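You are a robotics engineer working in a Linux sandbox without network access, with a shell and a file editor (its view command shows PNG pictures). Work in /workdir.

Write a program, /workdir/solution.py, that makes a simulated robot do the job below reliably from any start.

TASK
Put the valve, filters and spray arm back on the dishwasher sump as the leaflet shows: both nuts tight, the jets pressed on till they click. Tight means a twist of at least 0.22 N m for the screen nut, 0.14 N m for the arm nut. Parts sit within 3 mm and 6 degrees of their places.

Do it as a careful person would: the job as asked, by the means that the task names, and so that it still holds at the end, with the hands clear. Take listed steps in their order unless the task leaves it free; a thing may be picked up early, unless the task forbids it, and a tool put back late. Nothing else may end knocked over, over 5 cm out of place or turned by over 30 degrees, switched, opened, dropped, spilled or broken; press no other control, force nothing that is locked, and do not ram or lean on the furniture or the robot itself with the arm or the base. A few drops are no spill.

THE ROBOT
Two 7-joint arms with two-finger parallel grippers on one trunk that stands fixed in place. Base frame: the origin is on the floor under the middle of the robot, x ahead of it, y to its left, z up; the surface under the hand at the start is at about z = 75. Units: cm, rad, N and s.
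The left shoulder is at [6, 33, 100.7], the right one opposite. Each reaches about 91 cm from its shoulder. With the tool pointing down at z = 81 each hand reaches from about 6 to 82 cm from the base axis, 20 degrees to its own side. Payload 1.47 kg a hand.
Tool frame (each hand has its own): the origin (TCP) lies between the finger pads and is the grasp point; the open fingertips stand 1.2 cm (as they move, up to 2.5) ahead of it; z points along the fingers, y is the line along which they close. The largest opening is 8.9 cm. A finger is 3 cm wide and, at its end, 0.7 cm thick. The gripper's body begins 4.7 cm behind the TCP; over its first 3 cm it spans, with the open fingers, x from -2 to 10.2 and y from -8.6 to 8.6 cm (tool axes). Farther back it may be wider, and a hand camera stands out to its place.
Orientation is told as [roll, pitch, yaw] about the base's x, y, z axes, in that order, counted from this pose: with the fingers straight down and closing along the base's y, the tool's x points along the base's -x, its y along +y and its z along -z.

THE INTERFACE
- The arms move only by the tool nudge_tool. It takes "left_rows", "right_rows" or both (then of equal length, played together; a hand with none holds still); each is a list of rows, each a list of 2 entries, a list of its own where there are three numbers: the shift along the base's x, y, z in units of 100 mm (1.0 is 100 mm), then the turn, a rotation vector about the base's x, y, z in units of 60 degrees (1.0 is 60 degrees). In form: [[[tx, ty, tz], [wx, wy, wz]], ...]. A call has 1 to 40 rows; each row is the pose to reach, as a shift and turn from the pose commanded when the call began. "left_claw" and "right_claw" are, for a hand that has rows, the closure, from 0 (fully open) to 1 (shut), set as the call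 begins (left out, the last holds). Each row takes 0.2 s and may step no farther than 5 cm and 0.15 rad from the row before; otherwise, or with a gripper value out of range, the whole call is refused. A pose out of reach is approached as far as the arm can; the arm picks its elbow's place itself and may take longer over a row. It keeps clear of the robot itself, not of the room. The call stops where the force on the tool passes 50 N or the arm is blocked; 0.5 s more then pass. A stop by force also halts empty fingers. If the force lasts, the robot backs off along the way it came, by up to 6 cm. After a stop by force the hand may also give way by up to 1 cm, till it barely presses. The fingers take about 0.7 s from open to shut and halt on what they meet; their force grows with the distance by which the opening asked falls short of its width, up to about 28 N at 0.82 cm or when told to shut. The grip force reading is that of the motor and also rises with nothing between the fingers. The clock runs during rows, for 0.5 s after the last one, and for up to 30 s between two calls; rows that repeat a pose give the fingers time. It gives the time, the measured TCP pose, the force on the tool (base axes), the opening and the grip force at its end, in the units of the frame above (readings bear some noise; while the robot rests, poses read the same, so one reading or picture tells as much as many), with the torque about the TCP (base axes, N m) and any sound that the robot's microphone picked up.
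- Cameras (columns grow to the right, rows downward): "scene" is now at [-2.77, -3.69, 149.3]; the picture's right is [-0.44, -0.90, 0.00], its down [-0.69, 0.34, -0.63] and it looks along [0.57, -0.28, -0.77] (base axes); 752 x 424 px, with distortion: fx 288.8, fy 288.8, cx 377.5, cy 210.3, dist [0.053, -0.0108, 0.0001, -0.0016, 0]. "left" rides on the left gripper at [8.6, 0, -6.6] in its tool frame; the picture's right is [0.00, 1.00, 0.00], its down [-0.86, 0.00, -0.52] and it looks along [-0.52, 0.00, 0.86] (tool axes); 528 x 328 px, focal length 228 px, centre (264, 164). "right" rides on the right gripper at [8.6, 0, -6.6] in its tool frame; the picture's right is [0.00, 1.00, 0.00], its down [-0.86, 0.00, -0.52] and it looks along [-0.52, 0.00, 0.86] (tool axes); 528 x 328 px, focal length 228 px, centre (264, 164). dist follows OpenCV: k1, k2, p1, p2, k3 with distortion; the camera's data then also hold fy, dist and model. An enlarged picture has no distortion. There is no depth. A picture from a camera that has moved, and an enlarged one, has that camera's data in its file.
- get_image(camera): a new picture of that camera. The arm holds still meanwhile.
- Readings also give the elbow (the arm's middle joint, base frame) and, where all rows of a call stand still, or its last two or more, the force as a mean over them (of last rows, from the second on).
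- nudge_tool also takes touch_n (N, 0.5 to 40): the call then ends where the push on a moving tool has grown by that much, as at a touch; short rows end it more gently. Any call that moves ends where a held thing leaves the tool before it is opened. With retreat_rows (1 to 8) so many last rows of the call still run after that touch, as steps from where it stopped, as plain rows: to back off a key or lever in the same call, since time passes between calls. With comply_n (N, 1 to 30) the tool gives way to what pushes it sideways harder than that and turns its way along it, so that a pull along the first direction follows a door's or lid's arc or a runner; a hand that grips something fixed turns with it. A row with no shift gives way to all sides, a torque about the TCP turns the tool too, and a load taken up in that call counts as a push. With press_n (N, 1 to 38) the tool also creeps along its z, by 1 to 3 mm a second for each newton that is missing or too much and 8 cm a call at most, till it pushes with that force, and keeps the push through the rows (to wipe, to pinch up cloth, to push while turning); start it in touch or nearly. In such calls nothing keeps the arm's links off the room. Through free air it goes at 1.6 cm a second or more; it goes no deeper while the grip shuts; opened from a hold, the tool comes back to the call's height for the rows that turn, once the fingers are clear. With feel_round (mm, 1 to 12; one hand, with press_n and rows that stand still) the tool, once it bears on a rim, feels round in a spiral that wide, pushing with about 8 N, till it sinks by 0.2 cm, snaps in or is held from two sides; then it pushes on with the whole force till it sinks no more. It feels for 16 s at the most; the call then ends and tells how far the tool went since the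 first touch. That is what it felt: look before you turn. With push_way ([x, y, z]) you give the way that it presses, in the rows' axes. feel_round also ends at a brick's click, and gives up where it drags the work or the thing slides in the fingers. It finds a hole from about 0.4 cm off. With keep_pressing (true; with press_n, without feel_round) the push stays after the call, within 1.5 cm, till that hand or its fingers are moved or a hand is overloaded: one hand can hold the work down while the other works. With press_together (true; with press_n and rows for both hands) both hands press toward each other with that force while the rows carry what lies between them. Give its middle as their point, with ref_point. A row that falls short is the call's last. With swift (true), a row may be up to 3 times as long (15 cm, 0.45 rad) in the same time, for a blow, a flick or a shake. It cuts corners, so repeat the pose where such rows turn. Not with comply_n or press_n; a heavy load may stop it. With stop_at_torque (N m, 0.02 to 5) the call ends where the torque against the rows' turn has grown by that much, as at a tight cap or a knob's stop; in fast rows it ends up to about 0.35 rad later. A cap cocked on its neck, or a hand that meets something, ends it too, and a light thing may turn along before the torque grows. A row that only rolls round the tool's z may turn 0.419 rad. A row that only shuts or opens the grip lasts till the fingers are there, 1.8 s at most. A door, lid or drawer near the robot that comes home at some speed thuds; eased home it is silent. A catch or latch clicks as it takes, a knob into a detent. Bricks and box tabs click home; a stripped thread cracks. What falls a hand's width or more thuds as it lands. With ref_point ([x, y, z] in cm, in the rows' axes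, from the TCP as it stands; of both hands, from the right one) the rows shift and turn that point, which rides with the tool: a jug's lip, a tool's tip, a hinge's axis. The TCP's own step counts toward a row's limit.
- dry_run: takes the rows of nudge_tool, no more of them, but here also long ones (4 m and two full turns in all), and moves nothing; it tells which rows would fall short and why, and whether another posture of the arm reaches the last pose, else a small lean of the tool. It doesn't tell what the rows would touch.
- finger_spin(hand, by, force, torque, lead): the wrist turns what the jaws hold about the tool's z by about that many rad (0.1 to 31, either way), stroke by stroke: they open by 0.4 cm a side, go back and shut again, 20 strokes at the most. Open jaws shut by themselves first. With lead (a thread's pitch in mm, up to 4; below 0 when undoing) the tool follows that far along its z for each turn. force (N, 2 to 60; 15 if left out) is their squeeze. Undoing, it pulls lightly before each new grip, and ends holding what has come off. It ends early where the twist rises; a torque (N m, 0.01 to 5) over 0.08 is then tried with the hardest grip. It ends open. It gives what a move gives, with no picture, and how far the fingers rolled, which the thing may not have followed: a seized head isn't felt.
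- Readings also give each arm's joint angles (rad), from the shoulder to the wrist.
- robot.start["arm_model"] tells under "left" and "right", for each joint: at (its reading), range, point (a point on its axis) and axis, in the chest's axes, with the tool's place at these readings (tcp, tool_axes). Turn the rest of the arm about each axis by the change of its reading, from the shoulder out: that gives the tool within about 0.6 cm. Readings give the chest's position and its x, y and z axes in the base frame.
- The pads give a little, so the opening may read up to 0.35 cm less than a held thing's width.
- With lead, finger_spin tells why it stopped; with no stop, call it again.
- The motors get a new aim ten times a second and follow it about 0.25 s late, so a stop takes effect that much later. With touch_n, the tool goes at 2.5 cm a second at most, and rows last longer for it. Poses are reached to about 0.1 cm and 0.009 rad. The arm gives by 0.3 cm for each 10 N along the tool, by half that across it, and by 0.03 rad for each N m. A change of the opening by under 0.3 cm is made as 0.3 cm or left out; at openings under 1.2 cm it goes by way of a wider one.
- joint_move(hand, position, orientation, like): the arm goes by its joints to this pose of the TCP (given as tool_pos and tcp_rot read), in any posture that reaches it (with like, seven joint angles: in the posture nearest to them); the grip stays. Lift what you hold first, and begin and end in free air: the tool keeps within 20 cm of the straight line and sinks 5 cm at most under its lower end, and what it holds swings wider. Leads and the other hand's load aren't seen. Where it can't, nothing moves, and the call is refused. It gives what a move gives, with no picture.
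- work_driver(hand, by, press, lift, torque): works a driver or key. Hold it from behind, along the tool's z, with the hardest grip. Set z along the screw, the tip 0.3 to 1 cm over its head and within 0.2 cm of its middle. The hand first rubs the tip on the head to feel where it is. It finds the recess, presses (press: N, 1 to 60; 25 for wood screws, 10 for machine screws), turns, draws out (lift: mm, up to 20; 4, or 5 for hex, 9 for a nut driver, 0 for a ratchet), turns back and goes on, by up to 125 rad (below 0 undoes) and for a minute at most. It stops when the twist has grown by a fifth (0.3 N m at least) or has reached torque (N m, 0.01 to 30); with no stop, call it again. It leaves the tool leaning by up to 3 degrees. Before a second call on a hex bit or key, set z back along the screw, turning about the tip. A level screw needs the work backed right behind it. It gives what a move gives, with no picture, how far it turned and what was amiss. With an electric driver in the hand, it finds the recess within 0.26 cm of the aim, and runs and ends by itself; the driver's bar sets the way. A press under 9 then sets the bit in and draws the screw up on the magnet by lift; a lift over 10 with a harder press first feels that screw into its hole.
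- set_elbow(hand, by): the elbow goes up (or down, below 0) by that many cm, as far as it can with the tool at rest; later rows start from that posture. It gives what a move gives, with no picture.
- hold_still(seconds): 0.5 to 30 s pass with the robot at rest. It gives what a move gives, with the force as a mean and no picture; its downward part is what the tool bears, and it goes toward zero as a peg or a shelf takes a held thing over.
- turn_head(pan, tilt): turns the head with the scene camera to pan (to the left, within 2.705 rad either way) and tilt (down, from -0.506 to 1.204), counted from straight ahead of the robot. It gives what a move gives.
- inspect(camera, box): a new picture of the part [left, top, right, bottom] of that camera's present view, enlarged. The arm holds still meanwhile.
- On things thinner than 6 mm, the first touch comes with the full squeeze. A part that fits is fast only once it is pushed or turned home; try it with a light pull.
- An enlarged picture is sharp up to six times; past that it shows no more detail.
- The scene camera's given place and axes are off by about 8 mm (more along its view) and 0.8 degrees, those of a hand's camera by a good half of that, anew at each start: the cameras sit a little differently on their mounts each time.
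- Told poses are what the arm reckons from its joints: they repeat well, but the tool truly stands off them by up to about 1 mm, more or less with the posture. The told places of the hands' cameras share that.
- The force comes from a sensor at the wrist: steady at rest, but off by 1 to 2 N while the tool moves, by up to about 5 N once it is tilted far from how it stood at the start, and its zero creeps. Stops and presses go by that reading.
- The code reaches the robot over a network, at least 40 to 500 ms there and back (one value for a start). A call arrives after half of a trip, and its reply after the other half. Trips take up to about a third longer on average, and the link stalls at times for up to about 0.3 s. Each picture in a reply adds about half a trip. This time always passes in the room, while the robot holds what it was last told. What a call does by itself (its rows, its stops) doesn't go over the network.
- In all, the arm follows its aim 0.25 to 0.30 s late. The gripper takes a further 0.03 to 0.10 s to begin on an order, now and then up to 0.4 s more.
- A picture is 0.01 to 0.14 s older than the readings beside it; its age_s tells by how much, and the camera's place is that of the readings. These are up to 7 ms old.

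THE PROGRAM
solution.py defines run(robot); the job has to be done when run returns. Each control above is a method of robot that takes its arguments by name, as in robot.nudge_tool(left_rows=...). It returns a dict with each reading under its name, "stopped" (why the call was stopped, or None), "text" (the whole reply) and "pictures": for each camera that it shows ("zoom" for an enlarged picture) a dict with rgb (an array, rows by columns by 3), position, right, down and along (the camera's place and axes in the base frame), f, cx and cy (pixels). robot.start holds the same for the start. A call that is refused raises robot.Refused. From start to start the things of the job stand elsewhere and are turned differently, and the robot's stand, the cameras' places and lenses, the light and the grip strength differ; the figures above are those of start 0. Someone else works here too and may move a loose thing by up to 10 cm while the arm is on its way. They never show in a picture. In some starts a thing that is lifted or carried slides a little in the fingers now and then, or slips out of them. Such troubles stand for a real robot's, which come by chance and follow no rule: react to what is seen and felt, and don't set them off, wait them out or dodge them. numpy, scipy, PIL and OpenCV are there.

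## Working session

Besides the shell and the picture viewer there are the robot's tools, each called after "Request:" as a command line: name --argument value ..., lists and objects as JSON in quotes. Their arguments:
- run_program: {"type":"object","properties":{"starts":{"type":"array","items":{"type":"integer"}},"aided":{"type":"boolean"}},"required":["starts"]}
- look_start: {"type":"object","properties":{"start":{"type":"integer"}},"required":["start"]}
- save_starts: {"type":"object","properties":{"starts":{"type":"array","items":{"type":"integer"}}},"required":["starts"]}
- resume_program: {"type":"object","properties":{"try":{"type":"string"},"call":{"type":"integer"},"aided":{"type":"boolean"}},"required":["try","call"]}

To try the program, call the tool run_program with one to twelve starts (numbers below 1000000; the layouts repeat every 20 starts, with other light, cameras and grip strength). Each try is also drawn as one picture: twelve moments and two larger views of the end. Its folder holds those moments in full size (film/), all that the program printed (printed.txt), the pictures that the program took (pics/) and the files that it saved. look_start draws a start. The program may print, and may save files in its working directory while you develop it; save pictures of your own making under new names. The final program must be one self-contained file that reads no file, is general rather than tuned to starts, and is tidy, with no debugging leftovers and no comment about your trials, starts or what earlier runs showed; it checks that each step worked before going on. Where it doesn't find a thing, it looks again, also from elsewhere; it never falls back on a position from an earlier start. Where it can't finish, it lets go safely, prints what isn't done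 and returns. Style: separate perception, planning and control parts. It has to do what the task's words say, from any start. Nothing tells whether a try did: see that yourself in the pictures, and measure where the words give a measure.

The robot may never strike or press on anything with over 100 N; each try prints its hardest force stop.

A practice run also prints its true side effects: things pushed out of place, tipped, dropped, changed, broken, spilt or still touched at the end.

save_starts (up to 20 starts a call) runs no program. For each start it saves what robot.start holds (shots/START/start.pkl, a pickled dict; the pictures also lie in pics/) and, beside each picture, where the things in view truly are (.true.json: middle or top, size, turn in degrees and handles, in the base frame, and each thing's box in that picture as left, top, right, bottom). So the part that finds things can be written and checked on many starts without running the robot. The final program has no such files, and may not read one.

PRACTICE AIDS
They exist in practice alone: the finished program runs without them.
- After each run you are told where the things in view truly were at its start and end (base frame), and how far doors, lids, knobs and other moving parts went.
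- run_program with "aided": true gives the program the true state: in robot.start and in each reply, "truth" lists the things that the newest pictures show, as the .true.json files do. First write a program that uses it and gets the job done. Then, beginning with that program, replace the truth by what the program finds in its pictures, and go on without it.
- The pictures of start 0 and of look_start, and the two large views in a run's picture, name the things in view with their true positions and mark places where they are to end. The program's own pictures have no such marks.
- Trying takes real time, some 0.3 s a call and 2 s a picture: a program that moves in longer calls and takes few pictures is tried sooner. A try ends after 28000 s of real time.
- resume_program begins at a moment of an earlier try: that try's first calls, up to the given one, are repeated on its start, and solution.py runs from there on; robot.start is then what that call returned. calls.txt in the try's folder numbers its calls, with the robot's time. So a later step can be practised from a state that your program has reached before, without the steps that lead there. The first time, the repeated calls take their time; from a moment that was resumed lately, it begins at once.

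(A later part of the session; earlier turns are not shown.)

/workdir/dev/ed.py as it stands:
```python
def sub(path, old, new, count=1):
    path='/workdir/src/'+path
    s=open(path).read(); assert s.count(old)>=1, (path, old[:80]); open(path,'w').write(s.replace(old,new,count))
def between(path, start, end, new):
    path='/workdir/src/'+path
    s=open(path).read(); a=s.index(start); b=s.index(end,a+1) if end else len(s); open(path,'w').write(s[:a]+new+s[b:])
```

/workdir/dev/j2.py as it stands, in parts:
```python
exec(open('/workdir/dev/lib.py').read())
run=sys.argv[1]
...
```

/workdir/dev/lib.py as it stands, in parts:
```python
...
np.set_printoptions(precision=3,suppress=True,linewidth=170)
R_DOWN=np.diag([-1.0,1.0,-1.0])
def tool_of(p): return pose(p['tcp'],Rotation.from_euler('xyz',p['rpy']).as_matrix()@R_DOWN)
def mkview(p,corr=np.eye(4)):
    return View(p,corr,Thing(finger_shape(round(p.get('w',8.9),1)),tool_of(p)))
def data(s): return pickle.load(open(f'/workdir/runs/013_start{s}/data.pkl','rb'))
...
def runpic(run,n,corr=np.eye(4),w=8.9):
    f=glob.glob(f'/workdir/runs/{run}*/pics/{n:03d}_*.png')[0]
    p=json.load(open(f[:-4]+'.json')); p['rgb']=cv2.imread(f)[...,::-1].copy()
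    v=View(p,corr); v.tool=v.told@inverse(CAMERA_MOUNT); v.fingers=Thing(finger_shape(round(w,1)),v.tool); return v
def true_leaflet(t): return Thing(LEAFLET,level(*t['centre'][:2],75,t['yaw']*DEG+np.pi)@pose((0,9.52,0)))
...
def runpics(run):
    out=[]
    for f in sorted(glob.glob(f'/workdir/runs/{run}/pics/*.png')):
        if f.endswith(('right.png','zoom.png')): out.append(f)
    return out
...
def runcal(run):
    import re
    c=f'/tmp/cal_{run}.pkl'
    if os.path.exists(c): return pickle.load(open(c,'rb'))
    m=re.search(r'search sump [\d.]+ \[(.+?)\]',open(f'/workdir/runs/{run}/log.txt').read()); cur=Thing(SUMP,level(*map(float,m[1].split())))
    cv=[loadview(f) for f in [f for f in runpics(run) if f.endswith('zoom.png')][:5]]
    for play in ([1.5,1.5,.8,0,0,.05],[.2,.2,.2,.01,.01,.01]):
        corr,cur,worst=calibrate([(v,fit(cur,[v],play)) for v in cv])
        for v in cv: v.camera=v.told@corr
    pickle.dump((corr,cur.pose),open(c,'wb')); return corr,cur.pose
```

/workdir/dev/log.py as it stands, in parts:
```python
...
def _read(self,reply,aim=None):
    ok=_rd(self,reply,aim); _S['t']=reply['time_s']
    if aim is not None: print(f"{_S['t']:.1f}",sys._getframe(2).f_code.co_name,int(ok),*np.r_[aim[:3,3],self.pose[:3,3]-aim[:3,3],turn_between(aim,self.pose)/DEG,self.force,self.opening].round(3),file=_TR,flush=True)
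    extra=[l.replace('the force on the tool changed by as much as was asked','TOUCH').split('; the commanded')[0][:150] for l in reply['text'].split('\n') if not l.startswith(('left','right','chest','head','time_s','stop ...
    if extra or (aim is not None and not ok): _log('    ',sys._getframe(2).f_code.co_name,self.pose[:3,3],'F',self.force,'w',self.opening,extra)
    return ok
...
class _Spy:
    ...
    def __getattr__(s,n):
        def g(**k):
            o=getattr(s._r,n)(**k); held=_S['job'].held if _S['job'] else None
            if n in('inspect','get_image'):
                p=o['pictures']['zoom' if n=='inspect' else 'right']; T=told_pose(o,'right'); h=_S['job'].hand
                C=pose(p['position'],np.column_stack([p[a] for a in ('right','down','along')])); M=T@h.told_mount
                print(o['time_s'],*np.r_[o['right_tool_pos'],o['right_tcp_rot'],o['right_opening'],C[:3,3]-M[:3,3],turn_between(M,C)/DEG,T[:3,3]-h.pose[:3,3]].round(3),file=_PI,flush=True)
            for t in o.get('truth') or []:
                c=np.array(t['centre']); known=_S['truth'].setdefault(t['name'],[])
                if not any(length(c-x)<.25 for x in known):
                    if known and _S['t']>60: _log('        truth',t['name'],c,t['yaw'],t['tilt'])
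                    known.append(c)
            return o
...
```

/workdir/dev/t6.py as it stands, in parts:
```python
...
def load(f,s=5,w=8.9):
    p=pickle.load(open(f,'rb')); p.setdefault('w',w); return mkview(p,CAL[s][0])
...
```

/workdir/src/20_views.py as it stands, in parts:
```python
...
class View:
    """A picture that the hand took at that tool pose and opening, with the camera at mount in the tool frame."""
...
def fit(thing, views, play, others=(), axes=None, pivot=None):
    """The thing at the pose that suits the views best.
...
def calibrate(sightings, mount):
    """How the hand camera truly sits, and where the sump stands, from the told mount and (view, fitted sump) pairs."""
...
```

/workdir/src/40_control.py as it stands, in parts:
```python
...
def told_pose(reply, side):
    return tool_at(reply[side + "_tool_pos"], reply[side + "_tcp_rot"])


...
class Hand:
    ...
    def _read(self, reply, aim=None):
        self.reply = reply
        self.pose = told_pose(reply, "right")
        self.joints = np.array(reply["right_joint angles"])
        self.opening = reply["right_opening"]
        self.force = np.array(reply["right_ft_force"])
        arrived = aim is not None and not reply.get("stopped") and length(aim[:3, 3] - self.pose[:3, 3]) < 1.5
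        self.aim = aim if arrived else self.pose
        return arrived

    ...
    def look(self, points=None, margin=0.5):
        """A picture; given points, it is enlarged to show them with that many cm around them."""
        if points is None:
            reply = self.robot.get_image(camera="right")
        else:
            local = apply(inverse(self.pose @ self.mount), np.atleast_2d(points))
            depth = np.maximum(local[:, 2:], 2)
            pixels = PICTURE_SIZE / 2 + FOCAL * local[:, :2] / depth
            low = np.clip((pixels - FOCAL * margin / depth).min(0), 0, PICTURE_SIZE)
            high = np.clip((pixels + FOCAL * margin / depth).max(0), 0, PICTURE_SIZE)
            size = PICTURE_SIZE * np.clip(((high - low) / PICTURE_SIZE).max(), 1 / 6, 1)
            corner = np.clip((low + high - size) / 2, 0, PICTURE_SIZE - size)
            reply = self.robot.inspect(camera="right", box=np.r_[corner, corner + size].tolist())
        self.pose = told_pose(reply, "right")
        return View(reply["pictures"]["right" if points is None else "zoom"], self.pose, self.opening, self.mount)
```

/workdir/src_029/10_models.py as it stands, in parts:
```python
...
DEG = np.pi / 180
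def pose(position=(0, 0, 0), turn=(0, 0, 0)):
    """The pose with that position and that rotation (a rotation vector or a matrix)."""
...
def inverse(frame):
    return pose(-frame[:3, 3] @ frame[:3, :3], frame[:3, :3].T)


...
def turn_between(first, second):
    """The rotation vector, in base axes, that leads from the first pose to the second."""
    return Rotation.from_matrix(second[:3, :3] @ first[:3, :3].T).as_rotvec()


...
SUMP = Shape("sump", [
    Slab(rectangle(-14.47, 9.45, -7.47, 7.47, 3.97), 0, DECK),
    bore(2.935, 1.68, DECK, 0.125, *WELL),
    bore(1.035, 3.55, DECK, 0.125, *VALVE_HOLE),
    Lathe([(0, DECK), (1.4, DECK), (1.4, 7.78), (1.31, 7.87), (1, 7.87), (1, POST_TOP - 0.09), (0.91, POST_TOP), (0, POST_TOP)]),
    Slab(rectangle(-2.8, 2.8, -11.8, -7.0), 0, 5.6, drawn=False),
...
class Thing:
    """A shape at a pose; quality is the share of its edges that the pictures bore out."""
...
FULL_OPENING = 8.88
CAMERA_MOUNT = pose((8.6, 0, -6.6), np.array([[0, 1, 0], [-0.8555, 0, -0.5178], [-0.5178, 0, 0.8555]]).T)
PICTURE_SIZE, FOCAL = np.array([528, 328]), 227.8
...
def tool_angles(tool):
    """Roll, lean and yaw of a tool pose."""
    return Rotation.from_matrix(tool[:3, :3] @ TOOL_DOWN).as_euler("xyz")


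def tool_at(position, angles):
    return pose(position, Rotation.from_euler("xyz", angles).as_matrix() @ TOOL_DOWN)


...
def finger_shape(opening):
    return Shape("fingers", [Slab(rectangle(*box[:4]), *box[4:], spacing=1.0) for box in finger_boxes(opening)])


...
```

```bash
cd /workdir && cat > /tmp/e.py <<'E'
exec(open('/workdir/dev/ed.py').read())
s=open('/workdir/src/10_models.py').read()
line=[l for l in s.split('\n') if l.startswith('CAMERA_MOUNT')][0]
sub('10_models.py',line+'\n','')
l=open('/workdir/dev/lib.py').read()
l=l.replace("R_DOWN=np.diag",line+"""
def oldview(p,corr,w):
    told=pose(p['position'],np.column_stack([p[a] for a in ('right','down','along')])); return View(p,told@inverse(CAMERA_MOUNT),w,CAMERA_MOUNT@corr)
def views_of(run):
    rows=np.loadtxt(f'/workdir/runs/{run}/pics.txt'); mount,sump=pickle.load(open(f'/workdir/runs/{run}/cal.pkl','rb')); F=runpics(run)[-len(rows):]
    def get(i):
        p=json.load(open(F[i][:-4]+'.json')); p['rgb']=cv2.imread(F[i])[...,::-1].copy()
        return View(p,tool_at(rows[i,1:4],rows[i,4:7]),rows[i,7],mount)
    return rows[:,0],get,Thing(SUMP,sump)
R_DOWN=np.diag""",1)
l=l.replace("    return View(p,corr,Thing(finger_shape(round(p.get('w',8.9),1)),tool_of(p)))","    return oldview(p,corr,p.get('w',8.9))")
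l=l.replace("    v=View(p,corr); v.tool=v.told@inverse(CAMERA_MOUNT); v.fingers=Thing(finger_shape(round(w,1)),v.tool); return v","    return oldview(p,corr,w)")
l=l.replace("corr,cur,worst=calibrate([(v,fit(cur,[v],play)) for v in cv])","m,cur.pose=calibrate([(v,fit(cur,[v],play)) for v in cv],CAMERA_MOUNT); corr=inverse(CAMERA_MOUNT)@m").replace("for v in cv: v.camera=v.told@corr","for v in cv: v.camera=v.tool@m")
open('/workdir/dev/lib.py','w').write(l)
E
python3 /tmp/e.py && dev/mk.sh && python3 -c "
exec(open('/workdir/dev/lib.py').read())
print(runcal('029_start17'))"
```

```text
ok
(array([[ 1.   ,  0.001,  0.009,  0.08 ],
       [-0.001,  1.   , -0.003, -0.242],
       [-0.009,  0.003,  1.   , -0.708],
       [ 0.   ,  0.   ,  0.   ,  1.   ]]), array([[  1.   ,  -0.001,   0.   ,  69.419],
       [  0.001,   1.   ,   0.   , -24.86 ],
       [  0.   ,   0.   ,   1.   ,  75.038],
       [  0.   ,   0.   ,   0.   ,   1.   ]]))
```

Request:
run_program --starts '[25,36,35,37,21,22,23,24,26,27]' --aided true

```text
start 25: the program crashed; ended at 11 s after 5 calls; force stops 0; side effects: none; picture: runs/030_start25/film.png
truly, at the start (base frame, cm): check valve middle [37.5, -18.4, 76.3], turned -58.0 degrees; filter screen middle [84.4, -32.8, 75.9], turned -84.0 degrees; fine filter middle [44.4, -27.7, 77.8], turned 112.0 degrees; coarse filter middle [33.9, -24.4, 78.0], turned 159.0 degrees; thrust ring middle [36.4, -36.2, 75.4], turned -120.0 degrees; spray arm middle [66.6, -15.4, 76.1], turned -177.0 degrees; thrust ring middle [23.2, -10.5, 75.4], turned -38.0 degrees; screen nut middle [38.8, -54.2, 75.9], turned 24.0 degrees; arm nut middle [50.2, -46.8, 76.0], turned -95.0 degrees; spray jet middle [39.9, -13.1, 75.7], turned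 -92.0 degrees; spray jet middle [45.8, -19.1, 75.7], turned -43.0 degrees; dishwasher leaflet middle [68.0, -61.9, 88.3], turned 178.0 degrees; dishwasher sump middle [62.0, -32.2, 81.4], turned -180.0 degrees
truly, at the end (base frame, cm): check valve middle [37.5, -18.4, 76.3], turned -58.0 degrees; filter screen middle [84.4, -32.8, 75.9], turned -84.0 degrees; fine filter middle [44.4, -27.7, 77.8], turned 112.0 degrees; coarse filter middle [33.9, -24.4, 78.0], turned 159.0 degrees; thrust ring middle [36.4, -36.2, 75.4], turned -120.0 degrees; spray arm middle [66.6, -15.4, 76.1], turned -177.0 degrees; thrust ring middle [23.2, -10.5, 75.4], turned -38.0 degrees; screen nut middle [38.8, -54.2, 75.9], turned 24.0 degrees; arm nut middle [50.2, -46.8, 76.0], turned -95.0 degrees; spray jet middle [39.9, -13.1, 75.7], turned -92.0 degrees; spray jet middle [45.8, -19.1, 75.7], turned -43.0 degrees; dishwasher sump middle [62.0, -32.2, 81.4], turned -180.0 degrees
Traceback (most recent call last):
  File "solution.py", line 1615, in run
    try: _run(_Spy(robot))
         ~~~~^^^^^^^^^^^^^
  File "solution.py", line 1534, in run
    while tasks and job.persist(*tasks[0]):
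                    ~~~~~~~~~~~^^^^^^^^^^^
  File "solution.py", line 1524, in persist
    action(*arguments)
    ~~~~~~^^^^^^^^^^^^
  File "solution.py", line 1584, in g
    try: r=f(self,*a,**k)
           ~^^^^^^^^^^^^^
  File "solution.py", line 1182, in prepare
    views += self.survey(poses)
             ~~~~~~~~~~~^^^^^^^
  File "solution.py", line 1172, in survey
    views.append(self.hand.look())
                 ~~~~~~~~~~~~~~^^
  File "solution.py", line 1008, in look
    reply = self.robot.get_image(camera="right")
  File "solution.py", line 1600, in g
    p=o['pictures']['zoom' if n=='inspect' else 'right']; T=told_pose(o,'right'); h=_S['job'].hand
                                                            ~~~~~~~~~^^^^^^^^^^^
  File "solution.py", line 876, in told_pose
    return tool_at(reply[side + "_tool_pos"], reply[side + "_tcp_rot"])
                   ~~~~~^^^^^^^^^^^^^^^^^^^^
KeyError: 'right_tool_pos'

start 36: the program crashed; ended at 12 s after 5 calls; force stops 0; side effects: none; picture: runs/030_start36/film.png
truly, at the start (base frame, cm): check valve middle [43.1, -11.0, 76.3], turned 99.0 degrees; filter screen middle [93.0, -30.5, 75.9], turned -66.0 degrees; fine filter middle [49.9, -33.2, 77.8], turned 166.0 degrees; coarse filter middle [53.1, -40.8, 78.0], turned 2.0 degrees; thrust ring middle [48.7, -11.4, 75.4], turned 127.0 degrees; spray arm middle [69.4, -11.3, 76.1], turned 178.0 degrees; thrust ring middle [30.1, -10.0, 75.4], turned -151.0 degrees; screen nut middle [44.8, -24.6, 75.9], turned 29.0 degrees; arm nut middle [36.5, -28.7, 76.0], turned -41.0 degrees; spray jet middle [28.6, -25.1, 75.7], turned -63.0 degrees; spray jet middle [38.1, -35.5, 75.7], turned 169.0 degrees; dishwasher leaflet middle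 [65.8, -58.3, 88.3], turned 175.0 degrees; dishwasher sump middle [67.0, -27.2, 81.4], turned -180.0 degrees
truly, at the end (base frame, cm): check valve middle [43.1, -11.0, 76.3], turned 99.0 degrees; filter screen middle [93.0, -30.5, 75.9], turned -66.0 degrees; fine filter middle [49.9, -33.2, 77.8], turned 166.0 degrees; coarse filter middle [53.1, -40.8, 78.0], turned 2.0 degrees; thrust ring middle [48.7, -11.4, 75.4], turned 127.0 degrees; spray arm middle [69.4, -11.3, 76.1], turned 178.0 degrees; thrust ring middle [30.1, -10.0, 75.4], turned -151.0 degrees; screen nut middle [44.8, -24.6, 75.9], turned 29.0 degrees; arm nut middle [36.5, -28.7, 76.0], turned -41.0 degrees; spray jet middle [28.6, -25.1, 75.7], turned -63.0 degrees; spray jet middle [38.1, -35.5, 75.7], turned 169.0 degrees; dishwasher sump middle [67.0, -27.2, 81.4], turned -180.0 degrees; dishwasher leaflet middle [65.8, -58.3, 88.3], turned 175.0 degrees
Traceback (most recent call last):
  File "solution.py", line 1615, in run
    try: _run(_Spy(robot))
         ~~~~^^^^^^^^^^^^^
  File "solution.py", line 1534, in run
    while tasks and job.persist(*tasks[0]):
                    ~~~~~~~~~~~^^^^^^^^^^^
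  File "solution.py", line 1524, in persist
    action(*arguments)
    ~~~~~~^^^^^^^^^^^^
  File "solution.py", line 1584, in g
    try: r=f(self,*a,**k)
           ~^^^^^^^^^^^^^
  File "solution.py", line 1182, in prepare
    views += self.survey(poses)
             ~~~~~~~~~~~^^^^^^^
  File "solution.py", line 1172, in survey
    views.append(self.hand.look())
                 ~~~~~~~~~~~~~~^^
  File "solution.py", line 1008, in look
    reply = self.robot.get_image(camera="right")
  File "solution.py", line 1600, in g
    p=o['pictures']['zoom' if n=='inspect' else 'right']; T=told_pose(o,'right'); h=_S['job'].hand
                                                            ~~~~~~~~~^^^^^^^^^^^
  File "solution.py", line 876, in told_pose
    return tool_at(reply[side + "_tool_pos"], reply[side + "_tcp_rot"])
                   ~~~~~^^^^^^^^^^^^^^^^^^^^
KeyError: 'right_tool_pos'

start 35: the program crashed; ended at 11 s after 5 calls; force stops 0; side effects: none; picture: runs/030_start35/film.png
truly, at the start (base frame, cm): check valve middle [30.0, -43.9, 76.3], turned -52.0 degrees; filter screen middle [87.0, -35.8, 75.9], turned 105.0 degrees; fine filter middle [40.6, -49.0, 77.8], turned 172.0 degrees; coarse filter middle [36.2, -40.8, 78.0], turned 106.0 degrees; thrust ring middle [31.1, -29.5, 75.4], turned -92.0 degrees; spray arm middle [59.8, -21.0, 76.1], turned 179.0 degrees; thrust ring middle [26.7, -37.1, 75.4], turned -124.0 degrees; screen nut middle [33.8, -60.5, 75.9], turned 142.0 degrees; arm nut middle [36.9, -29.4, 76.0], turned 99.0 degrees; spray jet middle [35.0, -24.3, 75.7], turned 178.0 degrees; spray jet middle [45.5, -40.6, 75.7], turned -37.0 degrees; dishwasher sump middle [62.0, -37.2, 81.4], turned -180.0 degrees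; dishwasher leaflet middle [69.5, -62.5, 88.3], turned 177.0 degrees
truly, at the end (base frame, cm): check valve middle [30.0, -43.9, 76.3], turned -52.0 degrees; filter screen middle [87.0, -35.8, 75.9], turned 105.0 degrees; fine filter middle [40.6, -49.0, 77.8], turned 172.0 degrees; coarse filter middle [36.2, -40.8, 78.0], turned 106.0 degrees; thrust ring middle [31.1, -29.5, 75.4], turned -92.0 degrees; spray arm middle [59.8, -21.0, 76.1], turned 179.0 degrees; thrust ring middle [26.7, -37.1, 75.4], turned -124.0 degrees; screen nut middle [33.8, -60.5, 75.9], turned 142.0 degrees; arm nut middle [36.9, -29.4, 76.0], turned 99.0 degrees; spray jet middle [35.0, -24.3, 75.7], turned 178.0 degrees; spray jet middle [45.5, -40.6, 75.7], turned -37.0 degrees; dishwasher sump middle [62.0, -37.2, 81.4], turned -180.0 degrees
Traceback (most recent call last):
  File "solution.py", line 1615, in run
    try: _run(_Spy(robot))
         ~~~~^^^^^^^^^^^^^
  File "solution.py", line 1534, in run
    while tasks and job.persist(*tasks[0]):
                    ~~~~~~~~~~~^^^^^^^^^^^
  File "solution.py", line 1524, in persist
    action(*arguments)
    ~~~~~~^^^^^^^^^^^^
  File "solution.py", line 1584, in g
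    try: r=f(self,*a,**k)
           ~^^^^^^^^^^^^^
  File "solution.py", line 1182, in prepare
    views += self.survey(poses)
             ~~~~~~~~~~~^^^^^^^
  File "solution.py", line 1172, in survey
    views.append(self.hand.look())
                 ~~~~~~~~~~~~~~^^
  File "solution.py", line 1008, in look
    reply = self.robot.get_image(camera="right")
  File "solution.py", line 1600, in g
    p=o['pictures']['zoom' if n=='inspect' else 'right']; T=told_pose(o,'right'); h=_S['job'].hand
                                                            ~~~~~~~~~^^^^^^^^^^^
  File "solution.py", line 876, in told_pose
    return tool_at(reply[side + "_tool_pos"], reply[side + "_tcp_rot"])
                   ~~~~~^^^^^^^^^^^^^^^^^^^^
KeyError: 'right_tool_pos'

start 37: the program crashed; ended at 11 s after 5 calls; force stops 0; side effects: none; picture: runs/030_start37/film.png
truly, at the start (base frame, cm): check valve middle [34.1, -12.2, 76.3], turned -56.0 degrees; filter screen middle [91.7, -23.1, 75.9], turned 77.0 degrees; fine filter middle [59.6, -41.3, 77.8], turned -93.0 degrees; coarse filter middle [36.7, -19.7, 78.0], turned 32.0 degrees; thrust ring middle [46.4, -35.4, 75.4], turned -158.0 degrees; spray arm middle [65.6, -11.2, 76.1], turned 173.0 degrees; thrust ring middle [44.8, -15.1, 75.4], turned -74.0 degrees; screen nut middle [44.1, -49.9, 75.9], turned 131.0 degrees; arm nut middle [36.6, -40.7, 76.0], turned -121.0 degrees; spray jet middle [30.9, -7.4, 75.7], turned -62.0 degrees; spray jet middle [40.2, -10.1, 75.7], turned -75.0 degrees; dishwasher sump middle [67.0, -27.2, 81.4], turned -180.0 degrees
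truly, at the end (base frame, cm): check valve middle [34.1, -12.2, 76.3], turned -56.0 degrees; filter screen middle [91.7, -23.1, 75.9], turned 77.0 degrees; fine filter middle [59.6, -41.3, 77.8], turned -93.0 degrees; coarse filter middle [36.7, -19.7, 78.0], turned 32.0 degrees; thrust ring middle [46.4, -35.4, 75.4], turned -158.0 degrees; spray arm middle [65.6, -11.2, 76.1], turned 173.0 degrees; thrust ring middle [44.8, -15.1, 75.4], turned -74.0 degrees; screen nut middle [44.1, -49.9, 75.9], turned 131.0 degrees; arm nut middle [36.6, -40.7, 76.0], turned -121.0 degrees; spray jet middle [30.9, -7.4, 75.7], turned -62.0 degrees; spray jet middle [40.2, -10.1, 75.7], turned -75.0 degrees; dishwasher sump middle [67.0, -27.2, 81.4], turned -180.0 degrees; dishwasher leaflet middle [70.9, -56.6, 88.3], turned -180.0 degrees
Traceback (most recent call last):
  File "solution.py", line 1615, in run
    try: _run(_Spy(robot))
         ~~~~^^^^^^^^^^^^^
  File "solution.py", line 1534, in run
    while tasks and job.persist(*tasks[0]):
                    ~~~~~~~~~~~^^^^^^^^^^^
  File "solution.py", line 1524, in persist
    action(*arguments)
    ~~~~~~^^^^^^^^^^^^
  File "solution.py", line 1584, in g
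    try: r=f(self,*a,**k)
           ~^^^^^^^^^^^^^
  File "solution.py", line 1182, in prepare
    views += self.survey(poses)
             ~~~~~~~~~~~^^^^^^^
  File "solution.py", line 1172, in survey
    views.append(self.hand.look())
                 ~~~~~~~~~~~~~~^^
  File "solution.py", line 1008, in look
    reply = self.robot.get_image(camera="right")
  File "solution.py", line 1600, in g
    p=o['pictures']['zoom' if n=='inspect' else 'right']; T=told_pose(o,'right'); h=_S['job'].hand
                                                            ~~~~~~~~~^^^^^^^^^^^
  File "solution.py", line 876, in told_pose
    return tool_at(reply[side + "_tool_pos"], reply[side + "_tcp_rot"])
                   ~~~~~^^^^^^^^^^^^^^^^^^^^
KeyError: 'right_tool_pos'

start 21: the program crashed; ended at 11 s after 5 calls; force stops 0; side effects: none; picture: runs/030_start21/film.png
truly, at the start (base frame, cm): check valve middle [40.1, -16.3, 76.3], turned 35.0 degrees; filter screen middle [93.0, -28.8, 75.9], turned 8.0 degrees; fine filter middle [50.0, -33.6, 77.8], turned -179.0 degrees; coarse filter middle [38.2, -26.9, 78.0], turned -86.0 degrees; thrust ring middle [45.2, -26.5, 75.4], turned 143.0 degrees; spray arm middle [67.7, -12.7, 76.1], turned -179.0 degrees; thrust ring middle [39.6, -42.2, 75.4], turned -122.0 degrees; screen nut middle [45.5, -54.4, 75.9], turned 135.0 degrees; arm nut middle [34.2, -10.7, 76.0], turned -85.0 degrees; spray jet middle [51.5, -22.0, 75.7], turned 126.0 degrees; spray jet middle [47.7, -8.1, 75.7], turned 162.0 degrees; dishwasher sump middle [67.0, -27.2, 81.4], turned -180.0 degrees
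truly, at the end (base frame, cm): check valve middle [40.1, -16.3, 76.3], turned 35.0 degrees; filter screen middle [93.0, -28.8, 75.9], turned 8.0 degrees; fine filter middle [50.0, -33.6, 77.8], turned -179.0 degrees; coarse filter middle [38.2, -26.9, 78.0], turned -86.0 degrees; thrust ring middle [45.2, -26.5, 75.4], turned 143.0 degrees; spray arm middle [67.7, -12.7, 76.1], turned -179.0 degrees; thrust ring middle [39.6, -42.2, 75.4], turned -122.0 degrees; screen nut middle [45.5, -54.4, 75.9], turned 135.0 degrees; arm nut middle [34.2, -10.7, 76.0], turned -85.0 degrees; spray jet middle [51.5, -22.0, 75.7], turned 126.0 degrees; spray jet middle [47.7, -8.1, 75.7], turned 162.0 degrees; dishwasher sump middle [67.0, -27.2, 81.4], turned -180.0 degrees; dishwasher leaflet middle [75.1, -50.2, 88.3], turned -174.0 degrees
Traceback (most recent call last):
  File "solution.py", line 1615, in run
    try: _run(_Spy(robot))
         ~~~~^^^^^^^^^^^^^
  File "solution.py", line 1534, in run
    while tasks and job.persist(*tasks[0]):
                    ~~~~~~~~~~~^^^^^^^^^^^
  File "solution.py", line 1524, in persist
    action(*arguments)
    ~~~~~~^^^^^^^^^^^^
  File "solution.py", line 1584, in g
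    try: r=f(self,*a,**k)
           ~^^^^^^^^^^^^^
  File "solution.py", line 1182, in prepare
    views += self.survey(poses)
             ~~~~~~~~~~~^^^^^^^
  File "solution.py", line 1172, in survey
    views.append(self.hand.look())
                 ~~~~~~~~~~~~~~^^
  File "solution.py", line 1008, in look
    reply = self.robot.get_image(camera="right")
  File "solution.py", line 1600, in g
    p=o['pictures']['zoom' if n=='inspect' else 'right']; T=told_pose(o,'right'); h=_S['job'].hand
                                                            ~~~~~~~~~^^^^^^^^^^^
  File "solution.py", line 876, in told_pose
    return tool_at(reply[side + "_tool_pos"], reply[side + "_tcp_rot"])
                   ~~~~~^^^^^^^^^^^^^^^^^^^^
KeyError: 'right_tool_pos'

start 22: the program crashed; ended at 13 s after 5 calls; force stops 0; side effects: none; picture: runs/030_start22/film.png
truly, at the start (base frame, cm): check valve middle [41.0, -11.5, 76.3], turned -171.0 degrees; filter screen middle [90.7, -34.4, 75.9], turned -75.0 degrees; fine filter middle [32.4, -16.2, 77.8], turned 88.0 degrees; coarse filter middle [33.7, -37.7, 78.0], turned 103.0 degrees; thrust ring middle [34.7, -24.5, 75.4], turned 163.0 degrees; spray arm middle [67.0, -17.0, 76.1], turned 180.0 degrees; thrust ring middle [43.1, -19.7, 75.4], turned 138.0 degrees; screen nut middle [50.2, -36.1, 75.9], turned 12.0 degrees; arm nut middle [41.3, -26.5, 76.0], turned 101.0 degrees; spray jet middle [49.7, -23.4, 75.7], turned -82.0 degrees; spray jet middle [49.3, -15.5, 75.7], turned 120.0 degrees; dishwasher sump middle [67.0, -32.2, 81.4], turned -180.0 degrees
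truly, at the end (base frame, cm): check valve middle [41.0, -11.5, 76.3], turned -171.0 degrees; filter screen middle [90.7, -34.4, 75.9], turned -75.0 degrees; fine filter middle [32.4, -16.2, 77.8], turned 88.0 degrees; coarse filter middle [33.7, -37.7, 78.0], turned 103.0 degrees; thrust ring middle [34.7, -24.5, 75.4], turned 163.0 degrees; spray arm middle [67.0, -17.0, 76.1], turned 180.0 degrees; thrust ring middle [43.1, -19.7, 75.4], turned 138.0 degrees; screen nut middle [50.2, -36.1, 75.9], turned 12.0 degrees; arm nut middle [41.3, -26.5, 76.0], turned 101.0 degrees; spray jet middle [49.7, -23.4, 75.7], turned -82.0 degrees; spray jet middle [49.3, -15.5, 75.7], turned 120.0 degrees; dishwasher sump middle [67.0, -32.2, 81.4], turned -180.0 degrees
Traceback (most recent call last):
  File "solution.py", line 1615, in run
    try: _run(_Spy(robot))
         ~~~~^^^^^^^^^^^^^
  File "solution.py", line 1534, in run
    while tasks and job.persist(*tasks[0]):
                    ~~~~~~~~~~~^^^^^^^^^^^
  File "solution.py", line 1524, in persist
    action(*arguments)
    ~~~~~~^^^^^^^^^^^^
  File "solution.py", line 1584, in g
    try: r=f(self,*a,**k)
           ~^^^^^^^^^^^^^
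  File "solution.py", line 1182, in prepare
    views += self.survey(poses)
             ~~~~~~~~~~~^^^^^^^
  File "solution.py", line 1172, in survey
    views.append(self.hand.look())
                 ~~~~~~~~~~~~~~^^
  File "solution.py", line 1008, in look
    reply = self.robot.get_image(camera="right")
  File "solution.py", line 1600, in g
    p=o['pictures']['zoom' if n=='inspect' else 'right']; T=told_pose(o,'right'); h=_S['job'].hand
                                                            ~~~~~~~~~^^^^^^^^^^^
  File "solution.py", line 876, in told_pose
    return tool_at(reply[side + "_tool_pos"], reply[side + "_tcp_rot"])
                   ~~~~~^^^^^^^^^^^^^^^^^^^^
KeyError: 'right_tool_pos'

start 23: the program crashed; ended at 11 s after 5 calls; force stops 0; side effects: none; picture: runs/030_start23/film.png
truly, at the start (base frame, cm): check valve middle [42.4, -13.9, 76.3], turned 37.0 degrees; filter screen middle [87.6, -28.5, 75.9], turned -5.0 degrees; fine filter middle [43.2, -46.1, 77.8], turned -159.0 degrees; coarse filter middle [28.2, -35.8, 78.0], turned 25.0 degrees; thrust ring middle [28.2, -28.1, 75.4], turned -36.0 degrees; spray arm middle [62.0, -17.0, 76.1], turned 180.0 degrees; thrust ring middle [29.4, -17.3, 75.4], turned -74.0 degrees; screen nut middle [42.6, -31.2, 75.9], turned -33.0 degrees; arm nut middle [36.5, -21.3, 76.0], turned -49.0 degrees; spray jet middle [39.4, -38.4, 75.7], turned 112.0 degrees; spray jet middle [34.4, -31.8, 75.7], turned 62.0 degrees; dishwasher sump middle [62.0, -32.2, 81.4], turned -180.0 degrees; dishwasher leaflet middle [71.4, -61.1, 88.3], turned -175.0 degrees
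truly, at the end (base frame, cm): check valve middle [42.4, -13.9, 76.3], turned 37.0 degrees; filter screen middle [87.6, -28.5, 75.9], turned -5.0 degrees; fine filter middle [43.2, -46.1, 77.8], turned -159.0 degrees; coarse filter middle [28.2, -35.8, 78.0], turned 25.0 degrees; thrust ring middle [28.2, -28.1, 75.4], turned -36.0 degrees; spray arm middle [62.0, -17.0, 76.1], turned 180.0 degrees; thrust ring middle [29.4, -17.3, 75.4], turned -74.0 degrees; screen nut middle [42.6, -31.2, 75.9], turned -33.0 degrees; arm nut middle [36.5, -21.3, 76.0], turned -49.0 degrees; spray jet middle [39.4, -38.4, 75.7], turned 112.0 degrees; spray jet middle [34.4, -31.8, 75.7], turned 62.0 degrees; dishwasher sump middle [62.0, -32.2, 81.4], turned -180.0 degrees
Traceback (most recent call last):
  File "solution.py", line 1615, in run
    try: _run(_Spy(robot))
         ~~~~^^^^^^^^^^^^^
  File "solution.py", line 1534, in run
    while tasks and job.persist(*tasks[0]):
                    ~~~~~~~~~~~^^^^^^^^^^^
  File "solution.py", line 1524, in persist
    action(*arguments)
    ~~~~~~^^^^^^^^^^^^
  File "solution.py", line 1584, in g
    try: r=f(self,*a,**k)
           ~^^^^^^^^^^^^^
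  File "solution.py", line 1182, in prepare
    views += self.survey(poses)
             ~~~~~~~~~~~^^^^^^^
  File "solution.py", line 1172, in survey
    views.append(self.hand.look())
                 ~~~~~~~~~~~~~~^^
  File "solution.py", line 1008, in look
    reply = self.robot.get_image(camera="right")
  File "solution.py", line 1600, in g
    p=o['pictures']['zoom' if n=='inspect' else 'right']; T=told_pose(o,'right'); h=_S['job'].hand
                                                            ~~~~~~~~~^^^^^^^^^^^
  File "solution.py", line 876, in told_pose
    return tool_at(reply[side + "_tool_pos"], reply[side + "_tcp_rot"])
                   ~~~~~^^^^^^^^^^^^^^^^^^^^
KeyError: 'right_tool_pos'

start 24: the program crashed; ended at 11 s after 5 calls; force stops 0; side effects: none; picture: runs/030_start24/film.png
truly, at the start (base frame, cm): check valve middle [31.0, -39.9, 76.3], turned 35.0 degrees; filter screen middle [93.3, -32.1, 75.9], turned 32.0 degrees; fine filter middle [48.5, -36.9, 77.8], turned -167.0 degrees; coarse filter middle [39.1, -30.9, 78.0], turned 106.0 degrees; thrust ring middle [50.7, -23.6, 75.4], turned 99.0 degrees; spray arm middle [62.8, -10.7, 76.1], turned -175.0 degrees; thrust ring middle [31.7, -9.2, 75.4], turned 165.0 degrees; screen nut middle [37.8, -40.2, 75.9], turned -95.0 degrees; arm nut middle [38.2, -19.8, 76.0], turned -57.0 degrees; spray jet middle [40.6, -50.8, 75.7], turned -73.0 degrees; spray jet middle [31.6, -23.3, 75.7], turned -124.0 degrees; dishwasher sump middle [67.0, -27.2, 81.4], turned -180.0 degrees
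truly, at the end (base frame, cm): check valve middle [31.0, -39.9, 76.3], turned 35.0 degrees; filter screen middle [93.3, -32.1, 75.9], turned 32.0 degrees; fine filter middle [48.5, -36.9, 77.8], turned -167.0 degrees; coarse filter middle [39.1, -30.9, 78.0], turned 106.0 degrees; thrust ring middle [50.7, -23.6, 75.4], turned 99.0 degrees; spray arm middle [62.8, -10.7, 76.1], turned -175.0 degrees; thrust ring middle [31.7, -9.2, 75.4], turned 165.0 degrees; screen nut middle [37.8, -40.2, 75.9], turned -95.0 degrees; arm nut middle [38.2, -19.8, 76.0], turned -57.0 degrees; spray jet middle [40.6, -50.8, 75.7], turned -73.0 degrees; spray jet middle [31.6, -23.3, 75.7], turned -124.0 degrees; dishwasher sump middle [67.0, -27.2, 81.4], turned -180.0 degrees
Traceback (most recent call last):
  File "solution.py", line 1615, in run
    try: _run(_Spy(robot))
         ~~~~^^^^^^^^^^^^^
  File "solution.py", line 1534, in run
    while tasks and job.persist(*tasks[0]):
                    ~~~~~~~~~~~^^^^^^^^^^^
  File "solution.py", line 1524, in persist
    action(*arguments)
    ~~~~~~^^^^^^^^^^^^
  File "solution.py", line 1584, in g
    try: r=f(self,*a,**k)
           ~^^^^^^^^^^^^^
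  File "solution.py", line 1182, in prepare
    views += self.survey(poses)
             ~~~~~~~~~~~^^^^^^^
  File "solution.py", line 1172, in survey
    views.append(self.hand.look())
                 ~~~~~~~~~~~~~~^^
  File "solution.py", line 1008, in look
    reply = self.robot.get_image(camera="right")
  File "solution.py", line 1600, in g
    p=o['pictures']['zoom' if n=='inspect' else 'right']; T=told_pose(o,'right'); h=_S['job'].hand
                                                            ~~~~~~~~~^^^^^^^^^^^
  File "solution.py", line 876, in told_pose
    return tool_at(reply[side + "_tool_pos"], reply[side + "_tcp_rot"])
                   ~~~~~^^^^^^^^^^^^^^^^^^^^
KeyError: 'right_tool_pos'

start 26: the program crashed; ended at 11 s after 5 calls; force stops 0; side effects: none; picture: runs/030_start26/film.png
truly, at the start (base frame, cm): check valve middle [34.9, -13.6, 76.3], turned 28.0 degrees; filter screen middle [92.9, -32.8, 75.9], turned -79.0 degrees; fine filter middle [49.1, -34.2, 77.8], turned -172.0 degrees; coarse filter middle [34.0, -41.8, 78.0], turned 157.0 degrees; thrust ring middle [50.1, -27.4, 75.4], turned -1.0 degrees; spray arm middle [65.2, -11.9, 76.1], turned 180.0 degrees; thrust ring middle [32.9, -26.0, 75.4], turned -49.0 degrees; screen nut middle [43.4, -25.4, 75.9], turned 26.0 degrees; arm nut middle [45.1, -17.6, 76.0], turned 115.0 degrees; spray jet middle [83.1, -7.4, 75.7], turned -163.0 degrees; spray jet middle [45.7, -48.7, 75.7], turned 111.0 degrees; dishwasher leaflet middle [70.1, -58.5, 88.3], turned -177.0 degrees; dishwasher sump middle [67.0, -27.2, 81.4], turned -180.0 degrees
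truly, at the end (base frame, cm): check valve middle [34.9, -13.6, 76.3], turned 28.0 degrees; filter screen middle [92.9, -32.8, 75.9], turned -79.0 degrees; fine filter middle [49.1, -34.2, 77.8], turned -172.0 degrees; coarse filter middle [34.0, -41.8, 78.0], turned 157.0 degrees; thrust ring middle [50.1, -27.4, 75.4], turned -1.0 degrees; spray arm middle [65.2, -11.9, 76.1], turned 180.0 degrees; thrust ring middle [32.9, -26.0, 75.4], turned -49.0 degrees; screen nut middle [43.4, -25.4, 75.9], turned 26.0 degrees; arm nut middle [45.1, -17.6, 76.0], turned 115.0 degrees; spray jet middle [83.1, -7.4, 75.7], turned -163.0 degrees; spray jet middle [45.7, -48.7, 75.7], turned 111.0 degrees; dishwasher sump middle [67.0, -27.2, 81.4], turned -180.0 degrees; dishwasher leaflet middle [70.1, -58.5, 88.3], turned -177.0 degrees
Traceback (most recent call last):
  File "solution.py", line 1615, in run
    try: _run(_Spy(robot))
         ~~~~^^^^^^^^^^^^^
  File "solution.py", line 1534, in run
    while tasks and job.persist(*tasks[0]):
                    ~~~~~~~~~~~^^^^^^^^^^^
  File "solution.py", line 1524, in persist
    action(*arguments)
    ~~~~~~^^^^^^^^^^^^
  File "solution.py", line 1584, in g
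    try: r=f(self,*a,**k)
           ~^^^^^^^^^^^^^
  File "solution.py", line 1182, in prepare
    views += self.survey(poses)
             ~~~~~~~~~~~^^^^^^^
  File "solution.py", line 1172, in survey
    views.append(self.hand.look())
                 ~~~~~~~~~~~~~~^^
  File "solution.py", line 1008, in look
    reply = self.robot.get_image(camera="right")
  File "solution.py", line 1600, in g
    p=o['pictures']['zoom' if n=='inspect' else 'right']; T=told_pose(o,'right'); h=_S['job'].hand
                                                            ~~~~~~~~~^^^^^^^^^^^
  File "solution.py", line 876, in told_pose
    return tool_at(reply[side + "_tool_pos"], reply[side + "_tcp_rot"])
                   ~~~~~^^^^^^^^^^^^^^^^^^^^
KeyError: 'right_tool_pos'

start 27: the program crashed; ended at 12 s after 5 calls; force stops 0; side effects: none; picture: runs/030_start27/film.png
truly, at the start (base frame, cm): check valve middle [41.8, -15.5, 76.3], turned 119.0 degrees; filter screen middle [85.8, -31.8, 75.9], turned 96.0 degrees; fine filter middle [40.7, -49.2, 77.8], turned 15.0 degrees; coarse filter middle [26.5, -39.9, 78.0], turned 107.0 degrees; thrust ring middle [33.9, -27.1, 75.4], turned 93.0 degrees; spray arm middle [61.1, -17.8, 76.1], turned -179.0 degrees; thrust ring middle [27.0, -15.8, 75.4], turned 160.0 degrees; screen nut middle [42.8, -35.6, 75.9], turned 22.0 degrees; arm nut middle [34.1, -16.2, 76.0], turned 85.0 degrees; spray jet middle [31.5, -21.4, 75.7], turned 36.0 degrees; spray jet middle [35.6, -42.8, 75.7], turned -76.0 degrees
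truly, at the end (base frame, cm): check valve middle [41.8, -15.5, 76.3], turned 119.0 degrees; filter screen middle [85.8, -31.8, 75.9], turned 96.0 degrees; fine filter middle [40.7, -49.2, 77.8], turned 15.0 degrees; coarse filter middle [26.5, -39.9, 78.0], turned 107.0 degrees; thrust ring middle [33.9, -27.1, 75.4], turned 93.0 degrees; spray arm middle [61.1, -17.8, 76.1], turned -179.0 degrees; thrust ring middle [27.0, -15.8, 75.4], turned 160.0 degrees; screen nut middle [42.8, -35.6, 75.9], turned 22.0 degrees; arm nut middle [34.1, -16.2, 76.0], turned 85.0 degrees; spray jet middle [31.5, -21.4, 75.7], turned 36.0 degrees; spray jet middle [35.6, -42.8, 75.7], turned -76.0 degrees; dishwasher sump middle [62.0, -32.2, 81.4], turned -180.0 degrees
Traceback (most recent call last):
  File "solution.py", line 1615, in run
    try: _run(_Spy(robot))
         ~~~~^^^^^^^^^^^^^
  File "solution.py", line 1534, in run
    while tasks and job.persist(*tasks[0]):
                    ~~~~~~~~~~~^^^^^^^^^^^
  File "solution.py", line 1524, in persist
    action(*arguments)
    ~~~~~~^^^^^^^^^^^^
  File "solution.py", line 1584, in g
    try: r=f(self,*a,**k)
           ~^^^^^^^^^^^^^
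  File "solution.py", line 1182, in prepare
    views += self.survey(poses)
             ~~~~~~~~~~~^^^^^^^
  File "solution.py", line 1172, in survey
    views.append(self.hand.look())
                 ~~~~~~~~~~~~~~^^
  File "solution.py", line 1008, in look
    reply = self.robot.get_image(camera="right")
  File "solution.py", line 1600, in g
    p=o['pictures']['zoom' if n=='inspect' else 'right']; T=told_pose(o,'right'); h=_S['job'].hand
                                                            ~~~~~~~~~^^^^^^^^^^^
  File "solution.py", line 876, in told_pose
    return tool_at(reply[side + "_tool_pos"], reply[side + "_tcp_rot"])
                   ~~~~~^^^^^^^^^^^^^^^^^^^^
KeyError: 'right_tool_pos'
```

```bash
cd /workdir && cat > /tmp/e.py <<'E'
exec(open('/workdir/dev/ed.py').read())
sub('40_control.py','''        """A picture; given points, it is enlarged to show them with that many cm around them."""
''','''        """A picture from rest; given points, it is enlarged to show them with that many cm around them."""
        self._read(self.robot.hold_still(seconds=0.5), self.aim)
''')
sub('40_control.py','''        self.pose = told_pose(reply, "right")
        return View(''','''        return View(''')
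s=open('/workdir/dev/log.py').read()
s=s.replace("T=told_pose(o,'right'); h=_S['job'].hand","h=_S['job'].hand; T=h.pose").replace("o['time_s'],*np.r_[o['right_tool_pos'],o['right_tcp_rot'],o['right_opening'],C[:3,3]-M[:3,3],turn_between(M,C)/DEG,T[:3,3]-h.pose[:3,3]].round(3)","_S['t'],*np.r_[T[:3,3],tool_angles(T),h.opening,C[:3,3]-M[:3,3],turn_between(M,C)/DEG].round(4)")
s=s.replace("if not l.startswith(('left',","if not l.startswith(('held still','left',")
open('/workdir/dev/log.py','w').write(s)
E
python3 /tmp/e.py && dev/mk.sh; rm -rf runs/030_*
```

```text
ok
```

Request:
run_program --starts '[37]' --aided true

```text
start 37: the program ran to its end; ended at 1201 s after 558 calls; force stops 0; side effects: none; picture: runs/031_start37/film.png
truly, at the start (base frame, cm): check valve middle [34.1, -12.2, 76.3], turned -56.0 degrees; filter screen middle [91.7, -23.1, 75.9], turned 77.0 degrees; fine filter middle [59.6, -41.3, 77.8], turned -93.0 degrees; coarse filter middle [36.7, -19.7, 78.0], turned 32.0 degrees; thrust ring middle [46.4, -35.4, 75.4], turned -158.0 degrees; spray arm middle [65.6, -11.2, 76.1], turned 173.0 degrees; thrust ring middle [44.8, -15.1, 75.4], turned -74.0 degrees; screen nut middle [44.1, -49.9, 75.9], turned 131.0 degrees; arm nut middle [36.6, -40.7, 76.0], turned -121.0 degrees; spray jet middle [30.9, -7.4, 75.7], turned -62.0 degrees; spray jet middle [40.2, -10.1, 75.7], turned -75.0 degrees; dishwasher sump middle [67.0, -27.2, 81.4], turned -180.0 degrees
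truly, at the end (base frame, cm): filter screen middle [67.1, -25.0, 82.1], turned 180.0 degrees; fine filter middle [60.9, -25.0, 79.4], turned -94.0 degrees; coarse filter middle [60.9, -25.1, 80.2], turned 0.0 degrees; thrust ring middle [69.6, -25.0, 83.7], turned -157.0 degrees; spray arm middle [69.5, -25.0, 85.2], turned 0.0 degrees; thrust ring middle [69.5, -25.0, 86.1], turned 106.0 degrees; screen nut middle [69.5, -25.0, 82.4], turned 116.0 degrees; arm nut middle [69.5, -25.0, 87.7], turned -116.0 degrees; spray jet middle [56.7, -25.1, 86.4], turned 27.0 degrees; spray jet middle [82.3, -24.9, 86.5], turned -165.0 degrees; dishwasher sump middle [67.0, -27.1, 81.4], turned -180.0 degrees; dishwasher leaflet middle [70.9, -56.6, 88.3], turned -180.0 degrees
screen: the screen doesn't line up with the sump
Done.
```

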